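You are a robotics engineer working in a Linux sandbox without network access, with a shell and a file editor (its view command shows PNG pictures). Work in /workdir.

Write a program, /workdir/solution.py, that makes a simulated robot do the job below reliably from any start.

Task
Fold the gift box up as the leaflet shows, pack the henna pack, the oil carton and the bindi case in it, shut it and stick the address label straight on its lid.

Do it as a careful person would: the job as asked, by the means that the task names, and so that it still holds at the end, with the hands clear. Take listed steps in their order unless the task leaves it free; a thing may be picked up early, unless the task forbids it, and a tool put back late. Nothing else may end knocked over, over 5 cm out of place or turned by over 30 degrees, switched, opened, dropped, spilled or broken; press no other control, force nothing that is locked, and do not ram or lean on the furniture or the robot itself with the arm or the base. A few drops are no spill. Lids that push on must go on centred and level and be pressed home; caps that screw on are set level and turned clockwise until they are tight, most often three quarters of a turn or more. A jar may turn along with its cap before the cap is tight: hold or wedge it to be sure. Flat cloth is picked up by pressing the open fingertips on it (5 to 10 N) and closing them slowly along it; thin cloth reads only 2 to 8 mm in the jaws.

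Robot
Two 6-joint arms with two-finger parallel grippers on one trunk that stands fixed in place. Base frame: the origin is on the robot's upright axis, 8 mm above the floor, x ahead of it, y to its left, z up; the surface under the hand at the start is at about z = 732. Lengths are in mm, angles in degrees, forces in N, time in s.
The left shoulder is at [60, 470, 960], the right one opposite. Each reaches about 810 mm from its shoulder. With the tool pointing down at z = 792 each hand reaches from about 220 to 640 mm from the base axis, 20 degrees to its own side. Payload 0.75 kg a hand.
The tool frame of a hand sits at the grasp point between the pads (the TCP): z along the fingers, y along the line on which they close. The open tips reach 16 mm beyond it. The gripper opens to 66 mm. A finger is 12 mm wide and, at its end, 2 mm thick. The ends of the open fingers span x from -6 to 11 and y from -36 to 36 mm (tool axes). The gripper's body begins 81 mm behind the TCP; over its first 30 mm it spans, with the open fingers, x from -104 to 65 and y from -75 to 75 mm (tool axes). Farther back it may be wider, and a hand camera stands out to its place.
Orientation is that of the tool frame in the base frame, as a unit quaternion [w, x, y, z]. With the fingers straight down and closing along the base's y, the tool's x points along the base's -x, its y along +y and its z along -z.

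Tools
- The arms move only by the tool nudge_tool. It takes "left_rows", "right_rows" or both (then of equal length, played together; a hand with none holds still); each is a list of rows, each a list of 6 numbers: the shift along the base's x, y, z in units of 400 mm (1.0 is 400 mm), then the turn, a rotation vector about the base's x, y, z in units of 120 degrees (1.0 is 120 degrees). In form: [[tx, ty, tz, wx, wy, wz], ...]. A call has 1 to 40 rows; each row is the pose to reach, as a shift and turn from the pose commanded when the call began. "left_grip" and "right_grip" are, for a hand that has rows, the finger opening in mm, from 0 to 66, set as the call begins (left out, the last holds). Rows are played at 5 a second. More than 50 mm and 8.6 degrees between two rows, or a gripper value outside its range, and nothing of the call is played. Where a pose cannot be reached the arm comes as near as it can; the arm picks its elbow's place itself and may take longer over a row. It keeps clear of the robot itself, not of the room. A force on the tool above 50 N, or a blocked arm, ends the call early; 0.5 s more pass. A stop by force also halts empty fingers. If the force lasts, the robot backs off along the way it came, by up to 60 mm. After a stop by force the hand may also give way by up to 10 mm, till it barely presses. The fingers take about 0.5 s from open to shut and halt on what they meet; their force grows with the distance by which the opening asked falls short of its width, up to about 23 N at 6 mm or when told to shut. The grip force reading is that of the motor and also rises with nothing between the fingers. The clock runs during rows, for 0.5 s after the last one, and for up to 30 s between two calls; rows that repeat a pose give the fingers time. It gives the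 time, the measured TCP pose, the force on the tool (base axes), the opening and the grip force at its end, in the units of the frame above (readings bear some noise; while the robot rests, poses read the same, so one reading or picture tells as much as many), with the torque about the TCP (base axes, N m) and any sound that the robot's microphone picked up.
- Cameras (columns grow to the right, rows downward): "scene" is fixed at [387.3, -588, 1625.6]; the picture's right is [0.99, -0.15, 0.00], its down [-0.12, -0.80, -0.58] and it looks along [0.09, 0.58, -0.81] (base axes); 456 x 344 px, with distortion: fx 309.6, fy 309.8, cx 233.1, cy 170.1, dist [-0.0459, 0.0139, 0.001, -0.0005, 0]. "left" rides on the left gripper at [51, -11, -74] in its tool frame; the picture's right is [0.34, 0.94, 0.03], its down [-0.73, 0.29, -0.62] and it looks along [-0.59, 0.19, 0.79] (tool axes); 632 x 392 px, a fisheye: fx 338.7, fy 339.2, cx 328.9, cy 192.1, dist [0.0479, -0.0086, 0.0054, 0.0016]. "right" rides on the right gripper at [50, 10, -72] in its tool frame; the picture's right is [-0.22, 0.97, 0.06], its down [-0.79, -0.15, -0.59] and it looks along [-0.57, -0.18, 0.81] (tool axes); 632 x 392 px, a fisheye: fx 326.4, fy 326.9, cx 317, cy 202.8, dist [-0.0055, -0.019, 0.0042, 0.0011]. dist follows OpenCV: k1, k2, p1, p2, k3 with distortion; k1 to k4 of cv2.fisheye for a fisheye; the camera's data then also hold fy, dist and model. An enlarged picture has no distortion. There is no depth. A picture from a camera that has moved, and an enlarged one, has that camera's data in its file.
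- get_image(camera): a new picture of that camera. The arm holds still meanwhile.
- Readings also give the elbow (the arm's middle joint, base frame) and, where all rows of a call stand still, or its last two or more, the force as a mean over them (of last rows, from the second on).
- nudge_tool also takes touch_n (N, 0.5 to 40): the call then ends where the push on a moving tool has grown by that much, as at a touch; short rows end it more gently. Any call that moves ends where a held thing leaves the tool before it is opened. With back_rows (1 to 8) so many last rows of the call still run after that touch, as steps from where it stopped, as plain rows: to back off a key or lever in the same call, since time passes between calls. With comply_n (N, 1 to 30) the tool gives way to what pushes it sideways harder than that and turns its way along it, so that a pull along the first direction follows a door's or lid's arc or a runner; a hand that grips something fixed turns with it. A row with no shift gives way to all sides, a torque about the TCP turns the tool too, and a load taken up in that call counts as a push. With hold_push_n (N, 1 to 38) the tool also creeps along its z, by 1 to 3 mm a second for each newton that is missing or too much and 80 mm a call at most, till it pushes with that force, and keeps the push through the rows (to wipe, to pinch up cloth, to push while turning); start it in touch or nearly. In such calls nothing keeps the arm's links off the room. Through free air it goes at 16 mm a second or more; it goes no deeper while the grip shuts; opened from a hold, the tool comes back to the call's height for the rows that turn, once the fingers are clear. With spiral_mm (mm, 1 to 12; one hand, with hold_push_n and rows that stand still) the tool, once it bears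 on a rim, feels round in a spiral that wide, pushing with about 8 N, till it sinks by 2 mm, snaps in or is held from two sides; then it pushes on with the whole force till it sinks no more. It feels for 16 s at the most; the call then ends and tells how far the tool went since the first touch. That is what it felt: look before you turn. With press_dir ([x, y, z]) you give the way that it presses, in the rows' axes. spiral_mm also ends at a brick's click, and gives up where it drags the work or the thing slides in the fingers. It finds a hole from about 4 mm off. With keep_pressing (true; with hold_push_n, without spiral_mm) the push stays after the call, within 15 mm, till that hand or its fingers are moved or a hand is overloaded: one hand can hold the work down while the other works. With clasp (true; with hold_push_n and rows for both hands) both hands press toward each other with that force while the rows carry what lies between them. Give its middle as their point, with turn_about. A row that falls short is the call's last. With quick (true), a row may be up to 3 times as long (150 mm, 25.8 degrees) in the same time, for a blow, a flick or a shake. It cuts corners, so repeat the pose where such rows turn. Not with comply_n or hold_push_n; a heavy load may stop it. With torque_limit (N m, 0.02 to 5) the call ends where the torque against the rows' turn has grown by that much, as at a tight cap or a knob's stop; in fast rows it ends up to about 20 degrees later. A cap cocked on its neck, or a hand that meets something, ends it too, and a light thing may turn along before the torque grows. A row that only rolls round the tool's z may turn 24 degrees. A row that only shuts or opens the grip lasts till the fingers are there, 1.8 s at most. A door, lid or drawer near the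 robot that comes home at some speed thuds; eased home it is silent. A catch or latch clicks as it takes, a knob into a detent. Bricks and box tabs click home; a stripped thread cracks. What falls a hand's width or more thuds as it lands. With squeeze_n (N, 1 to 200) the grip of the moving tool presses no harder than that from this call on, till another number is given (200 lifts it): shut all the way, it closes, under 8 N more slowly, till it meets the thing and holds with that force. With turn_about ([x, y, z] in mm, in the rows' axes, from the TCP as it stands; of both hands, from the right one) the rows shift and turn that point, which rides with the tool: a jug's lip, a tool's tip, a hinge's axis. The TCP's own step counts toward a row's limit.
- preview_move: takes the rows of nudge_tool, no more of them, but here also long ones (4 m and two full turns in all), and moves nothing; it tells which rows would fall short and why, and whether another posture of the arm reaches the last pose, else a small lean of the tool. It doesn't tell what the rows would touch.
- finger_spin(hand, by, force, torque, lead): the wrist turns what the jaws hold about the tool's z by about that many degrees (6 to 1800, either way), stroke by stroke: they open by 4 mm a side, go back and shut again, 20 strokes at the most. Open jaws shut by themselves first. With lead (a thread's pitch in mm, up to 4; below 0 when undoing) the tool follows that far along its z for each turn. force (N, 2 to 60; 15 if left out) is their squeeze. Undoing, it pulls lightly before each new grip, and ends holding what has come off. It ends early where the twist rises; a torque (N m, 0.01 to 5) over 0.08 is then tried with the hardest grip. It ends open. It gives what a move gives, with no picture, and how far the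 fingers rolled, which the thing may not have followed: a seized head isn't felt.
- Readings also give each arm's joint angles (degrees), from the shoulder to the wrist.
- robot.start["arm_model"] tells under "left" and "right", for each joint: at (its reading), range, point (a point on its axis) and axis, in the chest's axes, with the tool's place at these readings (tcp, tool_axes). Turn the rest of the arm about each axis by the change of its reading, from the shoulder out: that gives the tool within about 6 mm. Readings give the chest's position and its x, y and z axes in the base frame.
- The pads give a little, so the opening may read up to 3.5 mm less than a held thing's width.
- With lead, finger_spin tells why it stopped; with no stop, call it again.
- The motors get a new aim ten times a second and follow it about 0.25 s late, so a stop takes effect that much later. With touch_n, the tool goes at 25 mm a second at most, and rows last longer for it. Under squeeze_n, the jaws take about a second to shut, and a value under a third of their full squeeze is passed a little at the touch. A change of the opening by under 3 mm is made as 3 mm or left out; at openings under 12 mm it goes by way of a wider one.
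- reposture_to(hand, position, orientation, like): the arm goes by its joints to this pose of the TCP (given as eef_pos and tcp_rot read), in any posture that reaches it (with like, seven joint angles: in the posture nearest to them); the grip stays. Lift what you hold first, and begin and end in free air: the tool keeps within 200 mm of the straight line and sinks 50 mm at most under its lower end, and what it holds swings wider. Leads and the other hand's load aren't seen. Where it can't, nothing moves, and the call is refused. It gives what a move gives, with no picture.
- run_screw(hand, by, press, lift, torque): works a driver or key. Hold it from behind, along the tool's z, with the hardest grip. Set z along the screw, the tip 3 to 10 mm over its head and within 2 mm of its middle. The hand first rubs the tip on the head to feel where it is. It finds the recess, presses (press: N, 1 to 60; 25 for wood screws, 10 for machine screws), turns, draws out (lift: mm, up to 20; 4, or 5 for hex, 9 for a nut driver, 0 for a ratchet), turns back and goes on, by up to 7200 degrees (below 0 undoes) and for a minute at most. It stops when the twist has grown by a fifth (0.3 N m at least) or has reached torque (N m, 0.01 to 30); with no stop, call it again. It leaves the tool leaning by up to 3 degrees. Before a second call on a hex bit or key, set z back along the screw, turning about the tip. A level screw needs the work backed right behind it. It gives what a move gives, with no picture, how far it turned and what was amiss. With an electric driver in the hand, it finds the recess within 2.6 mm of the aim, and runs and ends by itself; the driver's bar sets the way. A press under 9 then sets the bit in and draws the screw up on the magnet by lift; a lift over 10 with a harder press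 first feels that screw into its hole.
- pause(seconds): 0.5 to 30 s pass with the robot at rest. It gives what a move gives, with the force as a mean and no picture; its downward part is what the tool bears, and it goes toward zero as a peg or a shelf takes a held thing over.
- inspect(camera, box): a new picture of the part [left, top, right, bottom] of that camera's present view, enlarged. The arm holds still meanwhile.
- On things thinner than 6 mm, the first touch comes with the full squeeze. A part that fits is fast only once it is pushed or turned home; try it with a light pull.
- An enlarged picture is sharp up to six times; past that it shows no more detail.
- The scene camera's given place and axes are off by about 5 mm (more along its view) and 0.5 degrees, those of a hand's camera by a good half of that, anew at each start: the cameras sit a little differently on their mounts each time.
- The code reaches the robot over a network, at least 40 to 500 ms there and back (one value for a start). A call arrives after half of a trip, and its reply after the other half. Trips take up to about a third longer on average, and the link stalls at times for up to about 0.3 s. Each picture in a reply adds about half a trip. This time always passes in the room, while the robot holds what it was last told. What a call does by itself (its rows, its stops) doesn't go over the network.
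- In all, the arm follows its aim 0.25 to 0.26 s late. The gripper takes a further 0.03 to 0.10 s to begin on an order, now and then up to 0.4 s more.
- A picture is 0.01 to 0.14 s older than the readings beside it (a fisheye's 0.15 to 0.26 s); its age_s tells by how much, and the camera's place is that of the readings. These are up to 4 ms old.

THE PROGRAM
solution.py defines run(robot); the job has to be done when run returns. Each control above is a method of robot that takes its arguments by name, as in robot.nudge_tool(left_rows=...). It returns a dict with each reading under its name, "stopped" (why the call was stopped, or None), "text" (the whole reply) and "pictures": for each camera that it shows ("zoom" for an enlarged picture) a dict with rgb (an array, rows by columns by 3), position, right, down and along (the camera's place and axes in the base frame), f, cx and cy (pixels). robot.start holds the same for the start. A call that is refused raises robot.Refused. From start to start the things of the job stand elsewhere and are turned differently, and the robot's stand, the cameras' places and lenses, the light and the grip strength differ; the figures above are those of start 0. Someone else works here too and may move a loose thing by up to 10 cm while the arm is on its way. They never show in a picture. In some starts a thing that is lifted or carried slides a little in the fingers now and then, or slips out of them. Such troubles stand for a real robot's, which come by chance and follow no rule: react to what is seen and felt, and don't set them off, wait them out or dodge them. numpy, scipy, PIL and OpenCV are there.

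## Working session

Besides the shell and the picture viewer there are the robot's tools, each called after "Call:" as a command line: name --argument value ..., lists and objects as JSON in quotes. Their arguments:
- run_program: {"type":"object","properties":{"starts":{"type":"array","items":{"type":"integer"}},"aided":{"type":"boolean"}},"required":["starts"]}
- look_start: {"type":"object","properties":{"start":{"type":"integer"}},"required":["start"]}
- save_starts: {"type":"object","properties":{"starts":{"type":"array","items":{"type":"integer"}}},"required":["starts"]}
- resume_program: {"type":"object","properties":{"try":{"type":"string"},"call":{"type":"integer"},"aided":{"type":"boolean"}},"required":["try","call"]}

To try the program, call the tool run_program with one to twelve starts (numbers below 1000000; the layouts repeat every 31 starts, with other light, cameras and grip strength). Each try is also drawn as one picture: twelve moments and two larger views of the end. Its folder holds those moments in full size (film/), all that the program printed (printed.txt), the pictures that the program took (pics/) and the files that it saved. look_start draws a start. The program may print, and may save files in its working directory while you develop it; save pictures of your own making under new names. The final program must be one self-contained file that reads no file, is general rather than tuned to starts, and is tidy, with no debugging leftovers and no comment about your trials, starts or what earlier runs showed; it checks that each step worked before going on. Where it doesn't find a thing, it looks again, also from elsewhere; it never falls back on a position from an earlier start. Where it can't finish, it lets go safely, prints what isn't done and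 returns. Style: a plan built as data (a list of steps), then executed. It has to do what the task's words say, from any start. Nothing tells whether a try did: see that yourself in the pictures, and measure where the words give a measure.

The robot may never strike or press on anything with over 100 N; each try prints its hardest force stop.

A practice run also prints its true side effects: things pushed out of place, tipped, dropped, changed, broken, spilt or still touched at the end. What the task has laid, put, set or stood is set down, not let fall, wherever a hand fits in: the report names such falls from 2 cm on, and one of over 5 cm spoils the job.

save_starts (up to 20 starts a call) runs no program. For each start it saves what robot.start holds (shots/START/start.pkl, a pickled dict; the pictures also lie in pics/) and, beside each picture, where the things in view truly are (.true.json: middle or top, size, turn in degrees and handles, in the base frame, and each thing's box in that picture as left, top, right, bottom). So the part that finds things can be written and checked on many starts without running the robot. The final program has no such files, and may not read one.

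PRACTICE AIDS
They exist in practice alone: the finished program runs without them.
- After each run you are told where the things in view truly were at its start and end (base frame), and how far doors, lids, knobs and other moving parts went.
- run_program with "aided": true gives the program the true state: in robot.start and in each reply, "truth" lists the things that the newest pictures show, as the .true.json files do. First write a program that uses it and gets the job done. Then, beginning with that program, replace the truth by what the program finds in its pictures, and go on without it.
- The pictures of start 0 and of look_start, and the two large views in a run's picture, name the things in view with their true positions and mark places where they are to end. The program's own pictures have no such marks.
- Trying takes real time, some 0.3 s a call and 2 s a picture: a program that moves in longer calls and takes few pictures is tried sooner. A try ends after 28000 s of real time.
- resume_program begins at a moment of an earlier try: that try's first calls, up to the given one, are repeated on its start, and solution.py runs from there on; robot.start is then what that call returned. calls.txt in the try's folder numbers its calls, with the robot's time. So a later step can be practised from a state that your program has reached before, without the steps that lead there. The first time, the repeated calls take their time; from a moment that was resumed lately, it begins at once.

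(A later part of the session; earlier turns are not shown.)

Call:
run_program --starts '[163,166,161,159,154,162]' --aided true

```text
start 163: the program ran to its end; ended at 836 s after 386 calls; force stops 0; side effects: bk cones broken; bk bindis broken; picture: runs/139_start163/film.png
truly, at the start (base frame, mm): gift box middle [335.0, 2.0, 751.0], turned -88.0 degrees; henna pack middle [397.0, 277.0, 766.0], turned -52.0 degrees; gift box inside top [339.0, 2.0, 752.0], turned -88.0 degrees; oil carton middle [489.0, 335.0, 768.0], turned 27.0 degrees; bindi case middle [554.0, 380.0, 765.0], turned 37.0 degrees; address label middle [341.0, -351.0, 825.0], turned -93.0 degrees; gift board middle [484.0, 343.0, 753.0], turned 132.0 degrees; gift box right outer wall middle [339.0, -113.0, 751.0], turned to -0.0 degrees (shut 90.0, open 0.0); gift box right back ear middle [415.0, -103.0, 751.0], turned to 0.0 degrees (shut 90.0, open 0.0); gift box back wall middle [413.0, 4.0, 751.0], turned to -0.0 degrees (shut 90.0, open 0.0); gift box right wall top middle [340.0, -143.0, 751.0], turned to -0.0 degrees (shut 90.0, open 0.0); gift box right front ear middle [262.0, -108.0, 751.0], turned to -0.0 degrees (shut 90.0, open 0.0); gift box front wall middle [257.0, -1.0, 751.0], turned to 0.0 degrees (shut 90.0, open 0.0); gift box right inner wall middle [341.0, -172.0, 751.0], turned to -0.0 degrees (shut 90.0, open 0.0); gift box right lid wing middle [493.0, -90.0, 751.0], turned to 0.0 degrees (shut 90.0, open 0.0); gift box lid middle [489.0, 7.0, 751.0], turned to -0.0 degrees (shut 90.0, open 0.0)
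truly, at the end (base frame, mm): gift box middle [335.0, 2.0, 751.0], turned -88.0 degrees; henna pack middle [400.0, 274.0, 766.0], turned -55.0 degrees; gift box inside top [339.0, 2.0, 752.0], turned -88.0 degrees; oil carton middle [493.0, 329.0, 768.0], turned 25.0 degrees; bindi case middle [555.0, 375.0, 765.0], turned 36.0 degrees; address label middle [341.0, -351.0, 825.0], turned -93.0 degrees; gift board middle [494.0, 332.0, 753.0], turned 128.0 degrees; label feeder middle [385.0, -353.0, 787.0], turned -93.0 degrees; gift box left lid wing middle [487.0, 103.0, 751.0], turned to 0.0 degrees (shut 90.0, open 0.0); gift box left inner wall middle [330.0, 175.0, 751.0], turned to -0.0 degrees (shut 90.0, open 0.0); gift box left back ear middle [408.0, 111.0, 751.0], turned to 0.0 degrees (shut 90.0, open 0.0); gift box left wall top middle [331.0, 146.0, 751.0], turned to -0.0 degrees (shut 90.0, open 0.0); gift box left outer wall middle [331.0, 117.0, 751.0], turned to -0.0 degrees (shut 90.0, open 0.0); gift box right inner wall middle [341.0, -172.0, 751.0], turned to -0.0 degrees (shut 90.0, open 0.0); gift box lid middle [489.0, 7.0, 751.0], turned to -0.0 degrees (shut 90.0, open 0.0); gift box tuck flap middle [562.0, 9.0, 751.0], turned to -0.0 degrees (shut 90.0, open 0.0)
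truly, parts that move: gift box right outer wall turns from 90 (shut) to 0 (open) degrees: -0 at the start, -0 to -0 on the way, -0 at the end; gift box right back ear turns from 90 (shut) to 0 (open) degrees: 0 at the start, 0 to 0 on the way, 0 at the end; gift box back wall turns from 90 (shut) to 0 (open) degrees: -0 at the start, -0 to -0 on the way, -0 at the end; gift box right wall top turns from 90 (shut) to 0 (open) degrees: -0 at the start, -0 to -0 on the way, -0 at the end; gift box right front ear turns from 90 (shut) to 0 (open) degrees: -0 at the start, -0 to -0 on the way, -0 at the end; gift box front wall turns from 90 (shut) to 0 (open) degrees: 0 at the start, 0 to 0 on the way, 0 at the end; gift box right inner wall turns from 90 (shut) to 0 (open) degrees: -0 at the start, -0 to -0 on the way, -0 at the end; gift box right lid wing turns from 90 (shut) to 0 (open) degrees: 0 at the start, 0 to 0 on the way, 0 at the end

start 166: the program ran to its end; ended at 324 s after 161 calls; force stops 0; side effects: bk cones broken; bk oil broken; bk bindis broken; picture: runs/139_start166/film.png
truly, at the start (base frame, mm): gift box middle [373.0, 26.0, 741.0], turned -101.0 degrees; henna pack middle [505.0, 242.0, 756.0], turned -20.0 degrees; gift box inside top [377.0, 25.0, 743.0], turned -101.0 degrees; oil carton middle [501.0, 334.0, 759.0], turned 65.0 degrees; bindi case middle [537.0, 418.0, 755.0], turned -166.0 degrees; address label middle [471.0, -363.0, 815.0], turned -122.0 degrees; gift board middle [514.0, 336.0, 744.0], turned 170.0 degrees; gift box right outer wall middle [351.0, -87.0, 741.0], turned to -0.0 degrees (shut 90.0, open 0.0); gift box right wall top middle [345.0, -116.0, 741.0], turned to -0.0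 degrees (shut 90.0, open 0.0); gift box right front ear middle [277.0, -65.0, 741.0], turned to -0.0 degrees (shut 90.0, open 0.0); gift box right inner wall middle [339.0, -145.0, 741.0], turned to 0.0 degrees (shut 90.0, open 0.0); gift box right back ear middle [427.0, -94.0, 741.0], turned to 0.0 degrees (shut 90.0, open 0.0); gift box left inner wall middle [406.0, 196.0, 741.0], turned to -0.0 degrees (shut 90.0, open 0.0); gift box front wall middle [297.0, 41.0, 741.0], turned to 0.0 degrees (shut 90.0, open 0.0); gift box left wall top middle [401.0, 168.0, 741.0], turned to -0.0 degrees (shut 90.0, open 0.0); gift box back wall middle [450.0, 11.0, 741.0], turned to -0.0 degrees (shut 90.0, open 0.0)
truly, at the end (base frame, mm): gift box middle [373.0, 26.0, 741.0], turned -101.0 degrees; henna pack middle [504.0, 241.0, 756.0], turned -19.0 degrees; gift box inside top [377.0, 25.0, 743.0], turned -101.0 degrees; oil carton middle [498.0, 336.0, 759.0], turned 65.0 degrees; bindi case middle [536.0, 419.0, 755.0], turned -166.0 degrees; address label middle [471.0, -363.0, 815.0], turned -122.0 degrees; gift board middle [514.0, 336.0, 744.0], turned 170.0 degrees; gift box left inner wall middle [406.0, 196.0, 741.0], turned to -0.0 degrees (shut 90.0, open 0.0); gift box left wall top middle [401.0, 168.0, 741.0], turned to -0.0 degrees (shut 90.0, open 0.0); gift box left back ear middle [469.0, 116.0, 741.0], turned to 0.0 degrees (shut 90.0, open 0.0); gift box left outer wall middle [395.0, 139.0, 741.0], turned to -0.0 degrees (shut 90.0, open 0.0); gift box left lid wing middle [544.0, 90.0, 741.0], turned to 0.0 degrees (shut 90.0, open 0.0); gift box left front ear middle [318.0, 146.0, 741.0], turned to -0.0 degrees (shut 90.0, open 0.0); label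 feeder middle [509.0, -387.0, 777.0], turned -122.0 degrees; gift box back wall middle [450.0, 11.0, 741.0], turned to -0.0 degrees (shut 90.0, open 0.0); gift box lid middle [524.0, -4.0, 741.0], turned to -0.0 degrees (shut 90.0, open 0.0)
truly, parts that move: gift box right outer wall turns from 90 (shut) to 0 (open) degrees: -0 at the start, -0 to -0 on the way, -0 at the end; gift box right wall top turns from 90 (shut) to 0 (open) degrees: -0 at the start, -0 to -0 on the way, -0 at the end; gift box right front ear turns from 90 (shut) to 0 (open) degrees: -0 at the start, -0 to -0 on the way, -0 at the end; gift box right inner wall turns from 90 (shut) to 0 (open) degrees: 0 at the start, 0 to 0 on the way, 0 at the end; gift box right back ear turns from 90 (shut) to 0 (open) degrees: 0 at the start, 0 to 0 on the way, 0 at the end; gift box left inner wall turns from 90 (shut) to 0 (open) degrees: -0 at the start, -0 to -0 on the way, -0 at the end; gift box front wall turns from 90 (shut) to 0 (open) degrees: 0 at the start, 0 to 0 on the way, 0 at the end; gift box left wall top turns from 90 (shut) to 0 (open) degrees: -0 at the start, -0 to -0 on the way, -0 at the end

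start 161: the program ran to its end; ended at 770 s after 343 calls; force stops 0; side effects: none; picture: runs/139_start161/film.png
truly, at the start (base frame, mm): gift box middle [293.0, -26.0, 736.0], turned -83.0 degrees; henna pack middle [431.0, 285.0, 751.0], turned 56.0 degrees; gift box inside top [297.0, -26.0, 737.0], turned -83.0 degrees; oil carton middle [380.0, 329.0, 753.0], turned 7.0 degrees; bindi case middle [370.0, 414.0, 752.0], turned 83.0 degrees; address label middle [292.0, -371.0, 810.0], turned -116.0 degrees; gift board middle [390.0, 351.0, 739.0], turned -149.0 degrees; gift box front wall middle [216.0, -36.0, 736.0], turned to 0.0 degrees (shut 90.0, open 0.0); gift box left inner wall middle [272.0, 146.0, 736.0], turned to -0.0 degrees (shut 90.0, open 0.0); gift box back wall middle [371.0, -17.0, 736.0], turned to -0.0 degrees (shut 90.0, open 0.0); gift box right outer wall middle [307.0, -140.0, 736.0], turned to -0.0 degrees (shut 90.0, open 0.0); gift box right front ear middle [230.0, -142.0, 736.0], turned to -0.0 degrees (shut 90.0, open 0.0); gift box left back ear middle [356.0, 90.0, 736.0], turned to 0.0 degrees (shut 90.0, open 0.0); gift box left outer wall middle [279.0, 88.0, 736.0], turned to -0.0 degrees (shut 90.0, open 0.0); gift box left lid wing middle [435.0, 88.0, 736.0], turned to 0.0 degrees (shut 90.0, open 0.0); gift box left wall top middle [275.0, 118.0, 736.0], turned to -0.0 degrees (shut 90.0, open 0.0)
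truly, at the end (base frame, mm): gift box middle [293.0, -26.0, 736.0], turned -83.0 degrees; henna pack middle [431.0, 285.0, 751.0], turned 56.0 degrees; gift box inside top [297.0, -26.0, 737.0], turned -83.0 degrees; oil carton middle [380.0, 328.0, 753.0], turned 7.0 degrees; bindi case middle [363.0, 415.0, 752.0], turned 83.0 degrees; address label middle [292.0, -371.0, 810.0], turned -116.0 degrees; gift board middle [390.0, 351.0, 739.0], turned -149.0 degrees; label feeder middle [331.0, -390.0, 772.0], turned -116.0 degrees; gift box left inner wall middle [272.0, 146.0, 736.0], turned to -0.0 degrees (shut 90.0, open 0.0); gift box left wall top middle [275.0, 118.0, 736.0], turned to -0.0 degrees (shut 90.0, open 0.0); gift box right inner wall middle [315.0, -199.0, 736.0], turned to -0.0 degrees (shut 90.0, open 0.0); gift box left back ear middle [356.0, 90.0, 736.0], turned to 0.0 degrees (shut 90.0, open 0.0); gift box left lid wing middle [435.0, 88.0, 736.0], turned to 0.0 degrees (shut 90.0, open 0.0); gift box right wall top middle [311.0, -170.0, 736.0], turned to -0.0 degrees (shut 90.0, open 0.0); gift box left outer wall middle [279.0, 88.0, 736.0], turned to -0.0 degrees (shut 90.0, open 0.0); gift box right outer wall middle [307.0, -140.0, 736.0], turned to -0.0 degrees (shut 90.0, open 0.0)
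truly, parts that move: gift box front wall turns from 90 (shut) to 0 (open) degrees: 0 at the start, 0 to 0 on the way, 0 at the end; gift box left inner wall turns from 90 (shut) to 0 (open) degrees: -0 at the start, -0 to -0 on the way, -0 at the end; gift box back wall turns from 90 (shut) to 0 (open) degrees: -0 at the start, -0 to -0 on the way, -0 at the end; gift box right outer wall turns from 90 (shut) to 0 (open) degrees: -0 at the start, -0 to -0 on the way, -0 at the end; gift box right front ear turns from 90 (shut) to 0 (open) degrees: -0 at the start, -0 to -0 on the way, -0 at the end; gift box left back ear turns from 90 (shut) to 0 (open) degrees: 0 at the start, 0 to 0 on the way, 0 at the end; gift box left outer wall turns from 90 (shut) to 0 (open) degrees: -0 at the start, -0 to -0 on the way, -0 at the end; gift box left lid wing turns from 90 (shut) to 0 (open) degrees: 0 at the start, 0 to 0 on the way, 0 at the end

start 159: the program ran to its end; ended at 136 s after 74 calls; force stops 0; side effects: none; picture: runs/139_start159/film.png
truly, at the start (base frame, mm): gift box middle [319.0, -152.0, 733.0], turned -83.0 degrees; henna pack middle [439.0, 193.0, 747.0], turned -153.0 degrees; gift box inside top [323.0, -152.0, 734.0], turned -83.0 degrees; oil carton middle [421.0, 252.0, 751.0], turned 56.0 degrees; bindi case middle [354.0, 344.0, 746.0], turned -85.0 degrees; address label middle [396.0, -400.0, 806.0], turned -120.0 degrees; gift box back wall middle [396.0, -143.0, 733.0], turned to -0.0 degrees (shut 90.0, open 0.0); gift box right back ear middle [407.0, -250.0, 733.0], turned to 0.0 degrees (shut 90.0, open 0.0); gift box right outer wall middle [332.0, -267.0, 733.0], turned to -0.0 degrees (shut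 90.0, open 0.0); gift box right wall top middle [335.0, -296.0, 733.0], turned to -0.0 degrees (shut 90.0, open 0.0); gift box lid middle [472.0, -134.0, 733.0], turned to -0.0 degrees (shut 90.0, open 0.0); gift box right lid wing middle [484.0, -230.0, 733.0], turned to 0.0 degrees (shut 90.0, open 0.0); gift box front wall middle [241.0, -161.0, 733.0], turned to 0.0 degrees (shut 90.0, open 0.0); gift box right inner wall middle [339.0, -325.0, 733.0], turned to -0.0 degrees (shut 90.0, open 0.0); gift box right front ear middle [255.0, -268.0, 733.0], turned to -0.0 degrees (shut 90.0, open 0.0); gift box left back ear middle [382.0, -37.0, 733.0], turned to 0.0 degrees (shut 90.0, open 0.0)
truly, at the end (base frame, mm): gift box middle [319.0, -152.0, 733.0], turned -83.0 degrees; henna pack middle [439.0, 193.0, 747.0], turned -153.0 degrees; gift box inside top [323.0, -152.0, 734.0], turned -83.0 degrees; oil carton middle [421.0, 252.0, 751.0], turned 56.0 degrees; bindi case middle [354.0, 344.0, 746.0], turned -85.0 degrees; address label middle [396.0, -400.0, 806.0], turned -120.0 degrees; gift board middle [404.0, 267.0, 735.0], turned -155.0 degrees; label feeder middle [434.0, -422.0, 769.0], turned -120.0 degrees; gift box right inner wall middle [339.0, -325.0, 733.0], turned to -0.0 degrees (shut 90.0, open 0.0); gift box right wall top middle [335.0, -296.0, 733.0], turned to -0.0 degrees (shut 90.0, open 0.0); gift box right outer wall middle [332.0, -267.0, 733.0], turned to -0.0 degrees (shut 90.0, open 0.0); gift box right front ear middle [255.0, -268.0, 733.0], turned to -0.0 degrees (shut 90.0, open 0.0); gift box right back ear middle [407.0, -250.0, 733.0], turned to 0.0 degrees (shut 90.0, open 0.0); gift box right lid wing middle [484.0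, -230.0, 733.0], turned to 0.0 degrees (shut 90.0, open 0.0); gift box front wall middle [241.0, -161.0, 733.0], turned to 0.0 degrees (shut 90.0, open 0.0); gift box left inner wall middle [298.0, 20.0, 733.0], turned to -0.0 degrees (shut 90.0, open 0.0)
truly, parts that move: gift box back wall turns from 90 (shut) to 0 (open) degrees: -0 at the start, -0 to -0 on the way, -0 at the end; gift box right back ear turns from 90 (shut) to 0 (open) degrees: 0 at the start, 0 to 0 on the way, 0 at the end; gift box right outer wall turns from 90 (shut) to 0 (open) degrees: -0 at the start, -0 to -0 on the way, -0 at the end; gift box right wall top turns from 90 (shut) to 0 (open) degrees: -0 at the start, -0 to -0 on the way, -0 at the end; gift box lid turns from 90 (shut) to 0 (open) degrees: -0 at the start, -0 to -0 on the way, -0 at the end; gift box right lid wing turns from 90 (shut) to 0 (open) degrees: 0 at the start, 0 to 0 on the way, 0 at the end; gift box front wall turns from 90 (shut) to 0 (open) degrees: 0 at the start, 0 to 0 on the way, 0 at the end; gift box right inner wall turns from 90 (shut) to 0 (open) degrees: -0 at the start, -0 to -0 on the way, -0 at the end
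<run_path>.Failed: the bindi case is out of reach

start 154: the program ran to its end; ended at 764 s after 341 calls; force stops 0; side effects: none; picture: runs/139_start154/film.png
truly, at the start (base frame, mm): gift box middle [366.0, -70.0, 751.0], turned -100.0 degrees; henna pack middle [472.0, 287.0, 766.0], turned 14.0 degrees; gift box inside top [370.0, -71.0, 752.0], turned -100.0 degrees; oil carton middle [442.0, 353.0, 768.0], turned -123.0 degrees; bindi case middle [399.0, 449.0, 766.0], turned -83.0 degrees; address label middle [446.0, -357.0, 824.0], turned -70.0 degrees; gift box front wall middle [290.0, -57.0, 751.0], turned to 0.0 degrees (shut 90.0, open 0.0); gift box left front ear middle [309.0, 49.0, 751.0], turned to -0.0 degrees (shut 90.0, open 0.0); gift box right front ear middle [273.0, -163.0, 751.0], turned to -0.0 degrees (shut 90.0, open 0.0); gift box left outer wall middle [386.0, 43.0, 751.0], turned to -0.0 degrees (shut 90.0, open 0.0); gift board middle [434.0, 364.0, 753.0], turned -164.0 degrees; gift box right outer wall middle [347.0, -183.0, 751.0], turned to -0.0 degrees (shut 90.0, open 0.0); gift box left wall top middle [391.0, 73.0, 751.0], turned to -0.0 degrees (shut 90.0, open 0.0); gift box left inner wall middle [396.0, 101.0, 751.0], turned to -0.0 degrees (shut 90.0, open 0.0); gift box back wall middle [443.0, -83.0, 751.0], turned to -0.0 degrees (shut 90.0, open 0.0); gift box right wall top middle [342.0, -213.0, 751.0], turned to -0.0 degrees (shut 90.0, open 0.0)
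truly, at the end (base frame, mm): gift box middle [366.0, -70.0, 751.0], turned -100.0 degrees; henna pack middle [474.0, 287.0, 766.0], turned 13.0 degrees; gift box inside top [370.0, -71.0, 752.0], turned -100.0 degrees; oil carton middle [445.0, 353.0, 768.0], turned -124.0 degrees; bindi case middle [395.0, 448.0, 766.0], turned -83.0 degrees; address label middle [446.0, -357.0, 824.0], turned -70.0 degrees; gift board middle [438.0, 365.0, 753.0], turned -165.0 degrees; label feeder middle [487.0, -342.0, 787.0], turned -70.0 degrees; gift box right inner wall middle [337.0, -241.0, 751.0], turned to -0.0 degrees (shut 90.0, open 0.0); gift box right wall top middle [342.0, -213.0, 751.0], turned to -0.0 degrees (shut 90.0, open 0.0); gift box right outer wall middle [347.0, -183.0, 751.0], turned to -0.0 degrees (shut 90.0, open 0.0); gift box right back ear middle [424.0, -189.0, 751.0], turned to 0.0 degrees (shut 90.0, open 0.0); gift box right front ear middle [273.0, -163.0, 751.0], turned to -0.0 degrees (shut 90.0, open 0.0); gift box left inner wall middle [396.0, 101.0, 751.0], turned to -0.0 degrees (shut 90.0, open 0.0); gift box right lid wing middle [503.0, -191.0, 751.0], turned to 0.0 degrees (shut 90.0, open 0.0); gift box left wall top middle [391.0, 73.0, 751.0], turned to -0.0 degrees (shut 90.0, open 0.0)
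truly, parts that move: gift box front wall turns from 90 (shut) to 0 (open) degrees: 0 at the start, 0 to 0 on the way, 0 at the end; gift box left front ear turns from 90 (shut) to 0 (open) degrees: -0 at the start, -0 to -0 on the way, -0 at the end; gift box right front ear turns from 90 (shut) to 0 (open) degrees: -0 at the start, -0 to -0 on the way, -0 at the end; gift box left outer wall turns from 90 (shut) to 0 (open) degrees: -0 at the start, -0 to -0 on the way, -0 at the end; gift box right outer wall turns from 90 (shut) to 0 (open) degrees: -0 at the start, -0 to -0 on the way, -0 at the end; gift box left wall top turns from 90 (shut) to 0 (open) degrees: -0 at the start, -0 to -0 on the way, -0 at the end; gift box left inner wall turns from 90 (shut) to 0 (open) degrees: -0 at the start, -0 to -0 on the way, -0 at the end; gift box back wall turns from 90 (shut) to 0 (open) degrees: -0 at the start, -0 to -0 on the way, -0 at the end

start 162: the program ran to its end; ended at 860 s after 364 calls; force stops 0; side effects: bk bindis broken; picture: runs/139_start162/film.png
truly, at the start (base frame, mm): gift box middle [372.0, -31.0, 738.0], turned -73.0 degrees; henna pack middle [600.0, 404.0, 753.0], turned 4.0 degrees; gift box inside top [376.0, -30.0, 739.0], turned -73.0 degrees; oil carton middle [557.0, 333.0, 755.0], turned -29.0 degrees; bindi case middle [582.0, 258.0, 752.0], turned 45.0 degrees; address label middle [297.0, -369.0, 811.0], turned -123.0 degrees; gift box left inner wall middle [321.0, 135.0, 738.0], turned to -0.0 degrees (shut 90.0, open 0.0); gift board middle [583.0, 331.0, 740.0], turned -14.0 degrees; gift box left back ear middle [414.0, 94.0, 738.0], turned to 0.0 degrees (shut 90.0, open 0.0); gift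 box left lid wing middle [492.0, 106.0, 738.0], turned to 0.0 degrees (shut 90.0, open 0.0); gift box left wall top middle [329.0, 107.0, 738.0], turned to -0.0 degrees (shut 90.0, open 0.0); gift box left outer wall middle [338.0, 79.0, 738.0], turned to -0.0 degrees (shut 90.0, open 0.0); gift box front wall middle [298.0, -54.0, 738.0], turned to 0.0 degrees (shut 90.0, open 0.0); gift box right front ear middle [330.0, -156.0, 738.0], turned to -0.0 degrees (shut 90.0, open 0.0); gift box left front ear middle [267.0, 48.0, 738.0], turned to -0.0 degrees (shut 90.0, open 0.0); gift box right outer wall middle [406.0, -141.0, 738.0], turned to -0.0 degrees (shut 90.0, open 0.0)
truly, at the end (base frame, mm): gift box middle [372.0, -31.0, 738.0], turned -73.0 degrees; henna pack middle [607.0, 397.0, 753.0], turned 8.0 degrees; gift box inside top [376.0, -30.0, 739.0], turned -73.0 degrees; oil carton middle [569.0, 317.0, 755.0], turned -26.0 degrees; bindi case middle [583.0, 259.0, 752.0], turned 45.0 degrees; address label middle [297.0, -369.0, 811.0], turned -123.0 degrees; gift board middle [599.0, 311.0, 740.0], turned -9.0 degrees; label feeder middle [334.0, -393.0, 774.0], turned -123.0 degrees; gift box left lid wing middle [492.0, 106.0, 738.0], turned to 0.0 degrees (shut 90.0, open 0.0); gift box right inner wall middle [423.0, -197.0, 738.0], turned to -0.0 degrees (shut 90.0, open 0.0); gift box right front ear middle [330.0, -156.0, 738.0], turned to -0.0 degrees (shut 90.0, open 0.0); gift box right wall top middle [415.0, -170.0, 738.0], turned to -0.0 degrees (shut 90.0, open 0.0); gift box left back ear middle [414.0, 94.0, 738.0], turned to 0.0 degrees (shut 90.0, open 0.0); gift box tuck flap middle [589.0, 36.0, 738.0], turned to -0.0 degrees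 (shut 90.0, open 0.0); gift box right outer wall middle [406.0, -141.0, 738.0], turned to -0.0 degrees (shut 90.0, open 0.0); gift box left inner wall middle [321.0, 135.0, 738.0], turned to -0.0 degrees (shut 90.0, open 0.0)
truly, parts that move: gift box left inner wall turns from 90 (shut) to 0 (open) degrees: -0 at the start, -0 to -0 on the way, -0 at the end; gift box left back ear turns from 90 (shut) to 0 (open) degrees: 0 at the start, 0 to 0 on the way, 0 at the end; gift box left lid wing turns from 90 (shut) to 0 (open) degrees: 0 at the start, 0 to 0 on the way, 0 at the end; gift box left wall top turns from 90 (shut) to 0 (open) degrees: -0 at the start, -0 to -0 on the way, -0 at the end; gift box left outer wall turns from 90 (shut) to 0 (open) degrees: -0 at the start, -0 to -0 on the way, -0 at the end; gift box front wall turns from 90 (shut) to 0 (open) degrees: 0 at the start, 0 to 0 on the way, 0 at the end; gift box right front ear turns from 90 (shut) to 0 (open) degrees: -0 at the start, -0 to -0 on the way, -0 at the end; gift box left front ear turns from 90 (shut) to 0 (open) degrees: -0 at the start, -0 to -0 on the way, -0 at the end
```

```bash
cd /workdir && cp dev/solution_135.py solution.py && ls runs | tail -20 && for d in runs/139_start*; do echo $d; grep -c GRIP $d/log.txt; grep GRIP $d/log.txt | head -3; grep GRIP $d/log.txt | grep -i true; done; cat dev/gripx.py
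```

```text
138_start138
138_start154
138_start158
138_start159
138_start160
138_start161
138_start162
138_start163
138_start164
138_start165
138_start166
138_start167
139_start154
139_start159
139_start161
139_start162
139_start163
139_start166
x115
x128
runs/139_start154
130
GRIP bin 1 3.5 22.0 -0.2 2.8 3.70 0 -0.3
GRIP bin 2 3.5 16.2 -0.2 3.3 3.20 0 0.1
GRIP bin 3 2.0 18.2 -0.2 2.3 3.30 0 -0.5
runs/139_start159
0
runs/139_start161
130
GRIP bin 1 3.5 22.2 0.8 3.4 3.70 0 0.2
GRIP bin 2 3.5 16.2 0.8 4.4 3.30 0 -0.1
GRIP bin 3 3.5 25.9 0.4 2.0 3.80 0 -0.2
runs/139_start162
130
GRIP bin 1 2.0 22.0 0.4 4.6 3.60 0 -0.2
GRIP bin 2 3.5 20.6 0.4 3.5 3.60 0 -0.2
GRIP bin 3 3.5 22.8 0.1 2.4 3.60 0 -0.1
runs/139_start163
130
GRIP bin 1 2.0 22.0 1.2 3.1 3.60 0 -0.4
GRIP bin 2 2.0 20.8 2.5 2.6 3.60 0 -0.1
GRIP bin 3 3.5 23.6 2.6 2.6 3.80 0 0.5
runs/139_start166
19
GRIP bin 1 2.0 24.0 5.8 2.7 4.30 1 -0.2
GRIP hen 2 2.0 22.2 0.8 3.4 3.80 0 -0.1
GRIP hen 3 3.5 16.2 0.8 3.1 3.20 0 -0.1
FIRST,STOP=None,{}
def tbox(): return true_box(Dev.truth,Dev.fresh,Dev.truth['gift box']['centre'][2]-1.5)
_survey=Job.survey
def _s(job,expected,*a):
    q=Dev.quiet; Dev.quiet=True
    try: return _survey(job,expected,*a)
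    finally:
        Dev.quiet=q
        if 'gift box' in Dev.truth:
            b,A=tbox(); b=compose(job.G,b)
            log('  seen',job.box[0][:2].round(),'%.1f'%yaw_of(job.box),'err',(job.box[0]-b[0])[:2].round(1),'%.1f'%(yaw_of(job.box)-yaw_of(b)),' '.join('%s %.0f/%.0f'%(SHORT[TNAME[k]],v,A.get(k,-99)) for k,v in job.angles.items() if k in TNAME and (k in expected or abs(v-A.get(k,v))>4)))
        else: log('  seen',job.box[0][:2].round(),'%.1f'%yaw_of(job.box),' '.join('%s %.0f'%(SHORT[TNAME[k]],v) for k,v in job.angles.items() if k in expected or k in('front','back','lid')))
Job.survey=_s
_find=Job.find
def _f(job,name):
    q=Dev.quiet; Dev.quiet=True
    try: b=_find(job,name)
    finally: Dev.quiet=q
    if name in Dev.truth:
        t=true_block(name); p=compose(job.G,t.pose); log('  found',name,'err',apply(invert(p),b.pose[0]).round(1),'%.1f'%wrap(yaw_of(b.pose)-yaw_of(p),180),(b.size-t.size).round(1))
    return b
Job.find=_f
def experiment(job):
    plan=make_plan(job); Dev.quiet=not hasattr(job,'step')
    for i in range(getattr(job,'step',0) if FIRST is None else FIRST,STOP.get(getattr(job,"step",0),len(plan))):
        job.step=i; checkpoint('s%d'%i); log('####',i,plan[i].title)
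        try: carry_out(job,plan[i])
        except Failed as e:
            log('FAILED',i,traceback.format_exc()); print('FAILED',i,e)
            if job.box: snap('failed')
            return
        if i==0:
            Dev.quiet=False
            if Dev.truth: job.G=compose(job.box,invert(tbox()[0]))
    job.step=i+1; checkpoint('s%d'%(i+1)); snap('end'); job.rest(HANDS); print('OK')
def experiment(job):
    Dev.quiet=True; plan=make_plan(job); carry_out(job,plan[0]); job.G=compose(job.box,invert(tbox()[0])); log('GAIN',job.rig.gain); carry_out(job,plan[1])
    globals()['freeze']=lambda:b''
    rs=np.random.RandomState(int(job.box[0][0]*100)); n=0; rig=job.rig
    for name,slot in((BINDI,(-19,39,-180,-7,12)),(HENNA,(30,0,-90,28,0)),(OIL,(-9,-32,-90,11,6))):
        if n>=130: break
        gift,(p,r),_=job.approach(name,slot); W=true_block(name).size[1]
        rig.move({"left":[(p+30*UP,r)]},100,{"left":min(66,W+22)},1); rig.move({"left":[(p,r)]},50,dwell=1)
        while n<130:
            sq=rs.choice([2,3.5]); w0=job.arms['left'].width; t=rig.reply['clock']; n+=1
            rig.move({"left":[(p,r)]},grips={"left":0},dwell=6,squeeze_n=float(sq)); o=rig.reply; c='crack' in o['text']
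            g=min(66,W+(rs.uniform(16,27) if n<70 else rs.uniform(5,16))); rig.grip('left',g)
            log('GRIP',name[:3],n,sq,'%.1f %.1f %.1f %.2f'%(w0-W,W-o['left_width'],o['left_gripper_force'],o['clock']-t),int(c),'%.1f'%(rig.reply['left_width']-g))
            if c: break
        rig.move({"left":[(p+80*UP,r)]})
```

```bash
cd /workdir && cat src/60_pack.py && sed -n 1,200p src/50_job.py
```

```text
    # ------------------------------------------------------------ packing

    def way_in(self, slot, along, width=30):
        """Waypoints that bring a gift to its slot, tilted so that the hand clears the walls and the open lid."""
        x, y, roll, tilt, slide = slot
        r = attitude(tilt, 0, roll) @ ry(along) if roll == -90 else attitude(8, tilt, roll)
        low = vec(x, y, CARD + 4 + GRASP_HEIGHT + width / 2 * abs(sin(tilt)))
        descent = (70, slide), (35, slide), (12, 0), (0, 0), (0, slide)
        return ([at(point, attitude(15, 0, roll) @ ry(along * (roll == -90))) for point in ((-30, 185, 100), (-25, 60, 100))]
                + [at(low - distance * r[:, 2] + (shift, 0, 0), r) for distance, shift in descent])

    def best_grasp(self, gift, slot):
        """The most upright fingertip pose that takes a gift by its long sides, and its lean along the gift."""
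        arm, obstacles, found = self.arms["left"], self.obstacles(), []
        leans = [along for along in ((0, -8, 8, -16, 16) if slot[2] == -90 else (8, 0, 16))
                 if all(arm.reaches(self.placed("left", waypoint)[:2]) for waypoint in self.way_in(slot, along))]
        for turn, along, across in itertools.product((0, 180), leans, (0, -6, 6, -12, 12, -18, 18)):
            rotation = gift.pose[1] @ rz(turn) @ rx(across) @ ry(along) @ DOWN
            position = gift.pose[0] + (GRASP_HEIGHT - gift.size[2] / 2 + abs(sin(across)) * gift.size[1] / 2) * UP
            way = [(position + z * UP, rotation) for z in (0, 40, 80)]
            if all(arm.reaches(pose, 2) for pose in way):
                cramped = max(0, 10 - min(clearance(pose, obstacles) for pose in way))
                twisted = abs(arm.joints_for(way[0])[5] + 60)
                found.append((abs(along - leans[0]) + 2 * abs(across) + 3 * cramped + twisted / 40, way[0], along))
        if not found:
            raise Failed(f"the {gift.name} is out of reach")
        return min(found, key=lambda entry: entry[0])[1:]

    def approach(self, name, slot):
        """Bring the open fingers over a gift; if it is no longer under them, find it anew."""
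        gift = self.find(name)
        for _ in range(3):
            if self.in_box(name):
                raise Failed(f"the {name} lies in the box already")
            (position, rotation), along = self.best_grasp(gift, slot)
            self.travel("left", (position, rotation), 90)
            self.rig.move({"left": [(position + 40 * UP, rotation)]}, 120, dwell=1)
            if still_there(self.rig.look("left"), gift):
                break
            before, gift = gift, self.find(name)
            if np.linalg.norm(before.pose[0] - gift.pose[0]) < 4:
                self.travel("left", (position, rotation), 90)
                break
        return gift, (position, rotation), along

    def in_box(self, name):
        return name in self.things and np.all(np.abs(apply(invert(self.box), self.things[name].pose[0])[:2]) < (52, 88))

    def holds(self, gift):
        return gift.size[1] - 7 < self.arms["left"].width < gift.size[1] + 13

    def check_hold(self, gift):
        if not self.holds(gift):
            del self.things[gift.name]
            raise Failed(f"the {gift.name} slipped out of the fingers")

    def watch_box(self):
        """Set the right hand's camera on the box; gives a test of whether the box is still where it was."""
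        self.move("right", [at((-15, 270, 150), attitude(10, 28, -90))], 150, grip=66, dwell=1)
        view = self.rig.look("right")
        state = refine_box([view], self.box, self.angles, [])
        edges = Edges(view, *state)
        shown = edges.evidence(*state) > 0

        def unmoved():
            edges.view = self.rig.look("right")
            log('  watch %.0f of %d' % (edges.evidence(*state)[shown].sum(), shown.sum()))  # DEV
            return edges.evidence(*state)[shown].sum() >= 0

        return unmoved

    def pack(self, name, slot):
        box_unmoved = self.watch_box()
        gift, (position, rotation), along = self.approach(name, slot)
        above = position + 80 * UP, rotation
        self.rig.move({"left": [(position + 30 * UP, rotation)]}, 100, {"left": min(66, gift.size[1] + 21)}, 1)
        self.rig.move({"left": [(position, rotation)]}, 50, dwell=1)
        self.rig.move({"left": [(position, rotation)]}, grips={"left": 0}, dwell=6, squeeze_n=GENTLE_GRIP)
        if not self.holds(gift):
            raise Failed(f"the fingers missed the {name}")
        try:
            self.rig.move({"left": [above]})
            self.check_hold(gift)
            self.put(gift, slot, along, box_unmoved)
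        except Failed:
            if self.holds(gift) and name in self.things:
                self.travel("left", above, 90, load=gift.size[0])
                self.rig.move({"left": [above, (position + 2 * UP, rotation)]}, 60)
            raise

    def put(self, gift, slot, along, box_unmoved):
        arm = self.arms["left"]
        width = arm.width + 1
        way = self.way_in(slot, along, width)
        self.travel("left", self.placed("left", way[0]), 90, load=gift.size[0])
        if not box_unmoved():
            raise Failed("the box has moved")
        for path, speed in ((way[:1], 100), (way[1:4], 100), (way[4:], 40)):
            self.move("left", path, speed, dwell=1)
            self.check_hold(gift)
            if np.linalg.norm(arm.tip[0] - arm.goal[0]) > 12:
                self.move("left", way[3::-1], 60)
                raise Failed(f"something is in the {gift.name}'s way")
        self.rig.grip("left", np.hypot(width, gift.size[2]) + 2.5, squeeze_n=200)
        del self.things[gift.name]
        self.laid_in.add(gift.name)
        self.move("left", way[3:4], 40)
        self.move("left", way[2::-1], 140)

    def colour_map(self, view, name):
        """Where over the box's floor a gift's colour shows, at the height of its top."""
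        tops = apply(self.box, FLOOR_GRID.reshape(-1, 3) + (CARD + USUAL_SIZES[name][2]) * UP)
        card = apply(self.box, list(itertools.product((50,), range(-60, 61, 10), range(40, 111, 10))))
        return sample(tinted(view, name, card), view.project(tops)).reshape(FLOOR_GRID.shape[:2]) > 0.5

    def packed(self, name):
        """Whether two of three signs say so: a gift was let go in the box, its colour shows there, it is not found elsewhere."""
        areas, size = [self.colour_map(view, name).sum() for view in self.survey({})], USUAL_SIZES[name]
        log('  packed', name, vec(*areas) / size[0] / size[1])  # DEV
        signs = [name in self.laid_in or self.in_box(name), max(areas) > 0.25 * size[0] * size[1]]
        self.laid_in.discard(name)
        if sum(signs) == 1:
            with contextlib.suppress(Failed):
                self.find(name)
            signs.append(name not in self.things or self.in_box(name))
            self.rest("left")
        return sum(signs) == 2

    def oil_patch(self):
        """The x and y of the points that the packed oil carton covers, mirrored as for the right hand."""
        shown = self.colour_map(self.survey({}, "right")[2], OIL)
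        patches, _ = ndi.label(ndi.binary_opening(ndi.binary_fill_holes(shown), np.ones((5, 5))))
        largest = 1 + np.argmax(np.bincount(patches.ravel(), minlength=2)[1:])
        return (FLOOR_GRID[patches == largest] @ MIRROR["right"]).T[:2]

    def clear_wing(self):
        """If the oil carton lies where the lid's wing comes down, take it by its sides and slide it inward."""
        x, y = self.oil_patch()
        log('  oil', y.min(initial=99), y.max(initial=0), x.max(initial=-99), len(x))  # DEV
        if np.all(y < WING_FACE - 1):
            return
        middle = y.max() - USUAL_SIZES[OIL][0] / 2
        back = np.max(x[np.abs(y - middle) < 8], initial=-5)
        way_down, way_up = (self.way_in((back - 14.5, place, -90, 11, 0), 0, 40) for place in (middle, 30))
        self.move("right", way_down[:4], 100, grip=34, dwell=1)
        self.move("right", way_down[4:], 40, dwell=1)
        self.move("right", way_down[-1:], grip=0, dwell=6, squeeze_n=GENTLE_GRIP)
        self.move("right", way_up[-1:], 15, dwell=1)
        self.rig.grip("right", 35, squeeze_n=200)
        self.move("right", way_up[3:4], 40)
        self.move("right", way_up[2::-1], 140)

    def wing_has_room(self):
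        return np.all(self.oil_patch()[1] < WING_FACE + 1)

    # ------------------------------------------------------------ shutting

    def lid_crease(self, point, flat, lid=None):
        pose = panel_poses(self.angles if lid is None else dict(self.angles, lid=lid))["lid"]
        return Hinge(apply(pose, vec(*point, CARD / 2)), pose[1] @ vec(*flat, 0), pose[1] @ UP), pose[1] @ ry(90)

    def twist(self, starts, hinge, r, radius, angle):
        """Take a free panel, which stands at its start angle, in each hand at once; then bend them over in turn."""
        def spot(a, back=0.0):
            return at(hinge.behind(a, radius, 0), matrix_of(a * np.cross(hinge.flat, hinge.square)) @ r, (2, 0, back - 6))

        for hand, start in starts.items():
            self.move(hand, [spot(start, 50)], 140, grip=40)
            self.move(hand, [spot(start)], 80)
        self.rig.move({hand: [self.arms[hand].goal] for hand in starts}, grips=dict.fromkeys(starts, 0), dwell=4)
        if not all(0.7 < self.arms[hand].width < 6 for hand in starts):
            raise Failed("the fingers missed the card")
        held = {}
        for hand, start in starts.items():
            angles = [a for a in sweep(start, angle, 5) if self.can_follow(hand, [spot(a)])]
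            held[hand] = angles[-1]
            self.move(hand, [spot(a) for a in angles], 60)
            self.wait(11)
            self.move(hand, [spot(a) for a in angles[::-1] if a > 0.41 * held[hand]], 80)
        for hand, angle in held.items():
            self.move(hand, [spot(KEPT_SHARE * angle)], 80)
            self.rig.grip(hand, 20)
            self.move(hand, [spot(KEPT_SHARE * angle, 50), spot(0, 50)], 100)

    def bend_wings(self):
        hinge, lid = self.lid_crease((174, 77), (0, 1))
        self.move(HANDS, [at((20, 150, 180), attitude(0, 21, -90))], 150)
        self.twist({hand: self.angles[hand + " wing"] for hand in HANDS}, hinge, lid @ attitude(0, 21, -90), 32, 126)
        self.move(HANDS, [at((30, 160, 170), attitude(0, 25, -90))], 150)

    def crease_wing(self, sides):
        """Fold the slackest of some wings on with one fingertip, and close the other finger on the lid's back."""
        def spot(a, width, back=0.0):
            return at(hinge.behind(a, 29), lid @ attitude(0, 68, -90), (-5, -width / 2, back))

        hand = min(sides, key=lambda side: self.angles[side + " wing"])
        (hinge, lid), first = self.lid_crease((168, 77), (0, 1)), min(self.angles[hand + " wing"], 78)
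        self.pin_wall(OTHER[hand])
        self.move(hand, [at((30, 160, 170), attitude(0, 25, -90)), spot(first, 36, 32)], 140, grip=36)
        self.move(hand, [spot(first, 36, 8)] + [spot(a, 36) for a in sweep(first, 115)], 50)
        for a, width in ((127, 26), (140, 21.5), (152, 16.5)):
            self.move(hand, [spot(a, width)], 50, grip=width)
        self.wait(10)
        position, r, _ = spot(a, width)
        self.move(hand, [at(position + (-6, 8, 0), r)], 50, grip=50)
        self.move(hand, [at(position + (-10, 60, 15), r)], 80)

    def bend_flap(self):
        hand, (hinge, lid) = self.near, self.lid_crease((202.6, 63), (1, 0))
        self.pin_wall(OTHER[hand])
        self.move(hand, [at((0, 160, 190), attitude(0, 45, 20))], 150)
        self.twist({hand: self.angles["flap"]}, hinge, lid @ attitude(0, 66, 90), 27, 100)
        self.move(hand, [at((0, 160, 190), attitude(0, 45, 20))], 150)

    def shut_lid(self):
        """Swing the lid down with one fingertip on its back and one bending the flap just enough to pass the front wall.

        The flap keeps its spring, which holds the lid shut.
        """
        def astride(lid, flap, force, width=29, back=0.0):
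            hinge, axes = self.lid_crease((202.6, 0), (1, 0), lid)
            return at(hinge.behind(flap, 27), axes @ attitude(-8 - lid / 4.5, 20, -90), (4, -width / 2, back), -force * hinge.flat)

        def on_top(lid, force, above=0.0):
            hinge, _ = self.lid_crease((181, 4), (1, 0), lid)
            return at(hinge.behind(0, 0) + above * UP, attitude(4, 21, -90), (7.5, 18, 0), -force * UP)

        hand, lid, flap = self.near, self.angles["lid"], min(self.angles["flap"], 56)
        self.pin_wall(OTHER[hand], 29)
        self.move(hand, [at((20, 130, 215), attitude(0, 25, -90))], 140, grip=34)
        if lid < 66:
            self.move(hand, [astride(lid, flap, 0, 34, 32)], 140)
            self.move(hand, [astride(lid, flap, 0, 34, 8)] + [astride(lid, a, (a - flap) / 12, 34) for a in sweep(flap, 100)], 50)
            self.move(hand, [astride(lid, 100, 4)], grip=29)
            self.move(hand, [astride(a, np.interp(a, (30, 55), (100, 112)), 5) for a in sweep(lid, 72, 5)], 60)
            self.move(hand, [astride(72, 100, 0)], 40)
        else:
            self.move(hand, [on_top(75, 0, 40)], 140)
        self.move(hand, [on_top(75, 2)], 80, grip=36)
        self.move(hand, [on_top(a, 3) for a in sweep(80, 90, 5)] + [on_top(90, 9)], 40)
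        self.pressed_home = self.arms[hand].tip[0][2] - self.arms[hand].goal[0][2] < 3.5
        self.wait(15)
        self.move(hand, [on_top(90, 0), on_top(90, 0, 60)], 40)

    def is_shut(self):
        """Whether the lid was felt to go all the way down and is seen to stay there rather than ajar."""
        pressed_home, self.pressed_home = self.pressed_home, False
        self.angles.update({"flap": 88, "left wing": 89, "right wing": 89})
        views = self.survey({"lid": 91})
        ajar = track_box(views, self.box, dict(self.angles, lid=50, flap=50), {"lid": (0, 60), "flap": (20, 80)})
        log('  shut', [round(agreement(views, *state).sum()) for state in ((self.box, self.angles), ajar)])  # DEV
        self.box, self.angles = max((self.box, self.angles), ajar, key=lambda state: agreement(views, *state).sum())
        return pressed_home and self.angles["lid"] > 76

# ---------------------------------------------------------------- moves in the box's frame

MIRROR = {"left": np.eye(3), "right": np.diag([1.0, -1, 1])}
NO_PUSH = (0, 0, 0)
GRASP_HEIGHT = 5.0
GENTLE_GRIP = 3.5
KEPT_SHARE = 0.6  # of the angle at which a crease was held
LID_MIDDLE, LID_HEIGHT = 2.0, 52.5
WING_FACE = 75.5  # from the box's middle
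FLOOR_GRID = np.moveaxis(np.mgrid[-46:47, -80:81, 0:1][..., 0], 0, -1)


def attitude(back=0.0, out=0.0, roll=0.0):
    """A left hand that leans toward the box's front and to its own side.

    At roll 0 it closes along y, at roll -90 along x with its camera on the outer side.
    """
    return matrix_of([-out, -back, 0]) @ rz(roll) @ DOWN


def at(point, rotation, finger=(0, 0, 0), push=NO_PUSH):
    """The waypoint that puts a spot on the fingertips at a point, pushing there."""
    return vec(*point) - rotation @ vec(*finger), rotation, vec(*push)


def nearer_hand(pose):
    return "left" if pose[0][1] > 0 else "right"


def each(hands):
    return (hands,) if hands in HANDS else hands


def sweep(first, last, step=10.0):
    return np.linspace(first, last, int(np.ceil(abs(last - first) / step)) + 1)


class Hinge:
    """A crease through a point; its panel points one way when flat and another when folded square."""

    def __init__(self, point, flat, square=(0, 0, 1)):
        self.point, self.flat, self.square = vec(*point), vec(*flat), vec(*square)

    def along(self, angle):
        return self.flat * cos(angle) + self.square * sin(angle)

    def onward(self, angle):
        return self.along(angle + 90)

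    def behind(self, angle, radius, depth=CARD / 2):
        return self.point + radius * self.along(angle) - depth * self.onward(angle)


class Job:
    """The robot at work. Waypoints are written for the left hand and mirrored for the right one."""

    def __init__(self, rig):
        self.rig, self.arms = rig, rig.arms
        self.box = self.first_place = None
        self.angles = dict.fromkeys(PANELS, 0.0)
        self.things = {}
        self.clicked, self.laid_in = set(), set()
        self.slides, self.stroke_length, self.firmness, self.feeder_leeway = 0, np.inf, 1.0, 38.0
        self.clings = self.pressed_home = False

    @property
    def near(self):
        return nearer_hand(self.box)

    def placed(self, hand, waypoint, frame=None):
        m, frame, (position, rotation, push) = MIRROR[hand], frame or self.box, waypoint
        return *compose(frame, (m @ position, m @ rotation @ m)), frame[1] @ m @ push

    def move(self, hands, path, speed=100.0, grip=None, dwell=0, frame=None, **options):
        """Follow waypoints. A hand that holds the box down braces it against the other hand's push."""
        paths = {hand: [self.placed(hand, waypoint, frame) for waypoint in path] for hand in each(hands)}
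        grips = None if grip is None else dict.fromkeys(paths, grip)
        for hand, arm in self.arms.items():
            if hand not in paths and arm.push[2] < -20:
                paths[hand] = [(*arm.goal, vec(*-0.7 * push[:2], arm.push[2])) for _, _, push in paths[OTHER[hand]]]
        self.rig.move(paths, speed, grips, dwell, **options)

    def unplaced(self, hand, pose, frame=None):
        m, (position, rotation) = MIRROR[hand], compose(invert(frame or self.box), pose)
        return m @ position, m @ rotation @ m

    def where(self, hand, finger=(0, 0, 0)):
        return apply(self.unplaced(hand, self.arms[hand].tip), finger)

    def wait(self, seconds):
        self.rig.robot.pause(seconds=seconds)

    def rise(self, hand, height):
        position, rotation = self.unplaced(hand, self.arms[hand].goal)
        if position[2] < height:
            self.move(hand, [at(position, rotation), at((*position[:2], height), rotation)], 120)

    def hover(self, hand, point, rotation, dwell=0):
        """Go to a pose in free air, shifted clear of the robot's body if need be."""
        while clearance(self.placed(hand, at(point, rotation))[:2], BODY) < 5:
            point = point + vec(5, 0, 3)
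        self.move(hand, [at(point, rotation)], 150, dwell=dwell)

    def stand_by(self, hand, roll=-90):
        self.rise(hand, 75)
        self.hover(hand, (-15, 175, 125), attitude(10, 20, roll))
        self.arms[hand].trim()

    def is_free(self, hand, tip):
        return self.arms[hand].reaches(tip, 4) and clearance(tip, BODY) > 13

    def can_follow(self, hand, path, frame=None):
        return all(self.is_free(hand, self.placed(hand, waypoint, frame)[:2]) for waypoint in path)

    def obstacles(self):
        """Points on the robot's body and on the box."""
        poses = panel_poses(self.angles).values()
        return np.vstack([BODY] + [apply(compose(self.box, pose), points[::2]) for pose, (points, _) in zip(poses, Edges.RIMS)])

    def travel(self, hand, target, height, grip=None, load=0.0):
        """Go by the joints from above where the hand is to above a pose, over whatever is in the way."""
        arm, top, obstacles = self.arms[hand], self.box[0][2] + height, self.obstacles()
        ends = [arm.joints_for((vec(*position[:2], max(position[2], top)), rotation)) for position, rotation in (arm.goal, target[:2])]
        path = [arm.tip_at(q) for q in np.linspace(*ends, int(np.abs(ends[1] - ends[0]).max() / 5) + 2)]
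        for position, rotation in path:
            position[2] = max(position[2], top)
            while clearance((position, rotation), obstacles, load) < 10:
                position[2] += 10
        for (position, rotation), z in zip(path, ndi.maximum_filter1d([position[2] for position, _ in path], 3)):
            if arm.reaches((vec(*position[:2], z), rotation), 1):
                position[2] = z
        self.rig.move({hand: path}, 160, None if grip is None else {hand: grip})

    def rest(self, hands):
        for hand in each(hands):
            self.travel(hand, rest_pose(hand), 110)

    def draw_back(self):
        """Let go, and take each hand out of the work along its fingers."""
        for hand, arm in self.arms.items():
            position, rotation = arm.tip
            for distance, grips in ((3, None), (4, {hand: min(66, arm.width + 20)}), (45, None)):
                pose = position - distance * rotation[:, 2], rotation
                if arm.reaches(pose):
                    with contextlib.suppress(Failed):
                        self.rig.move({hand: [pose]}, 60, grips, 1, **{"squeeze_n": 200} if grips else {})
            arm.trim()
```

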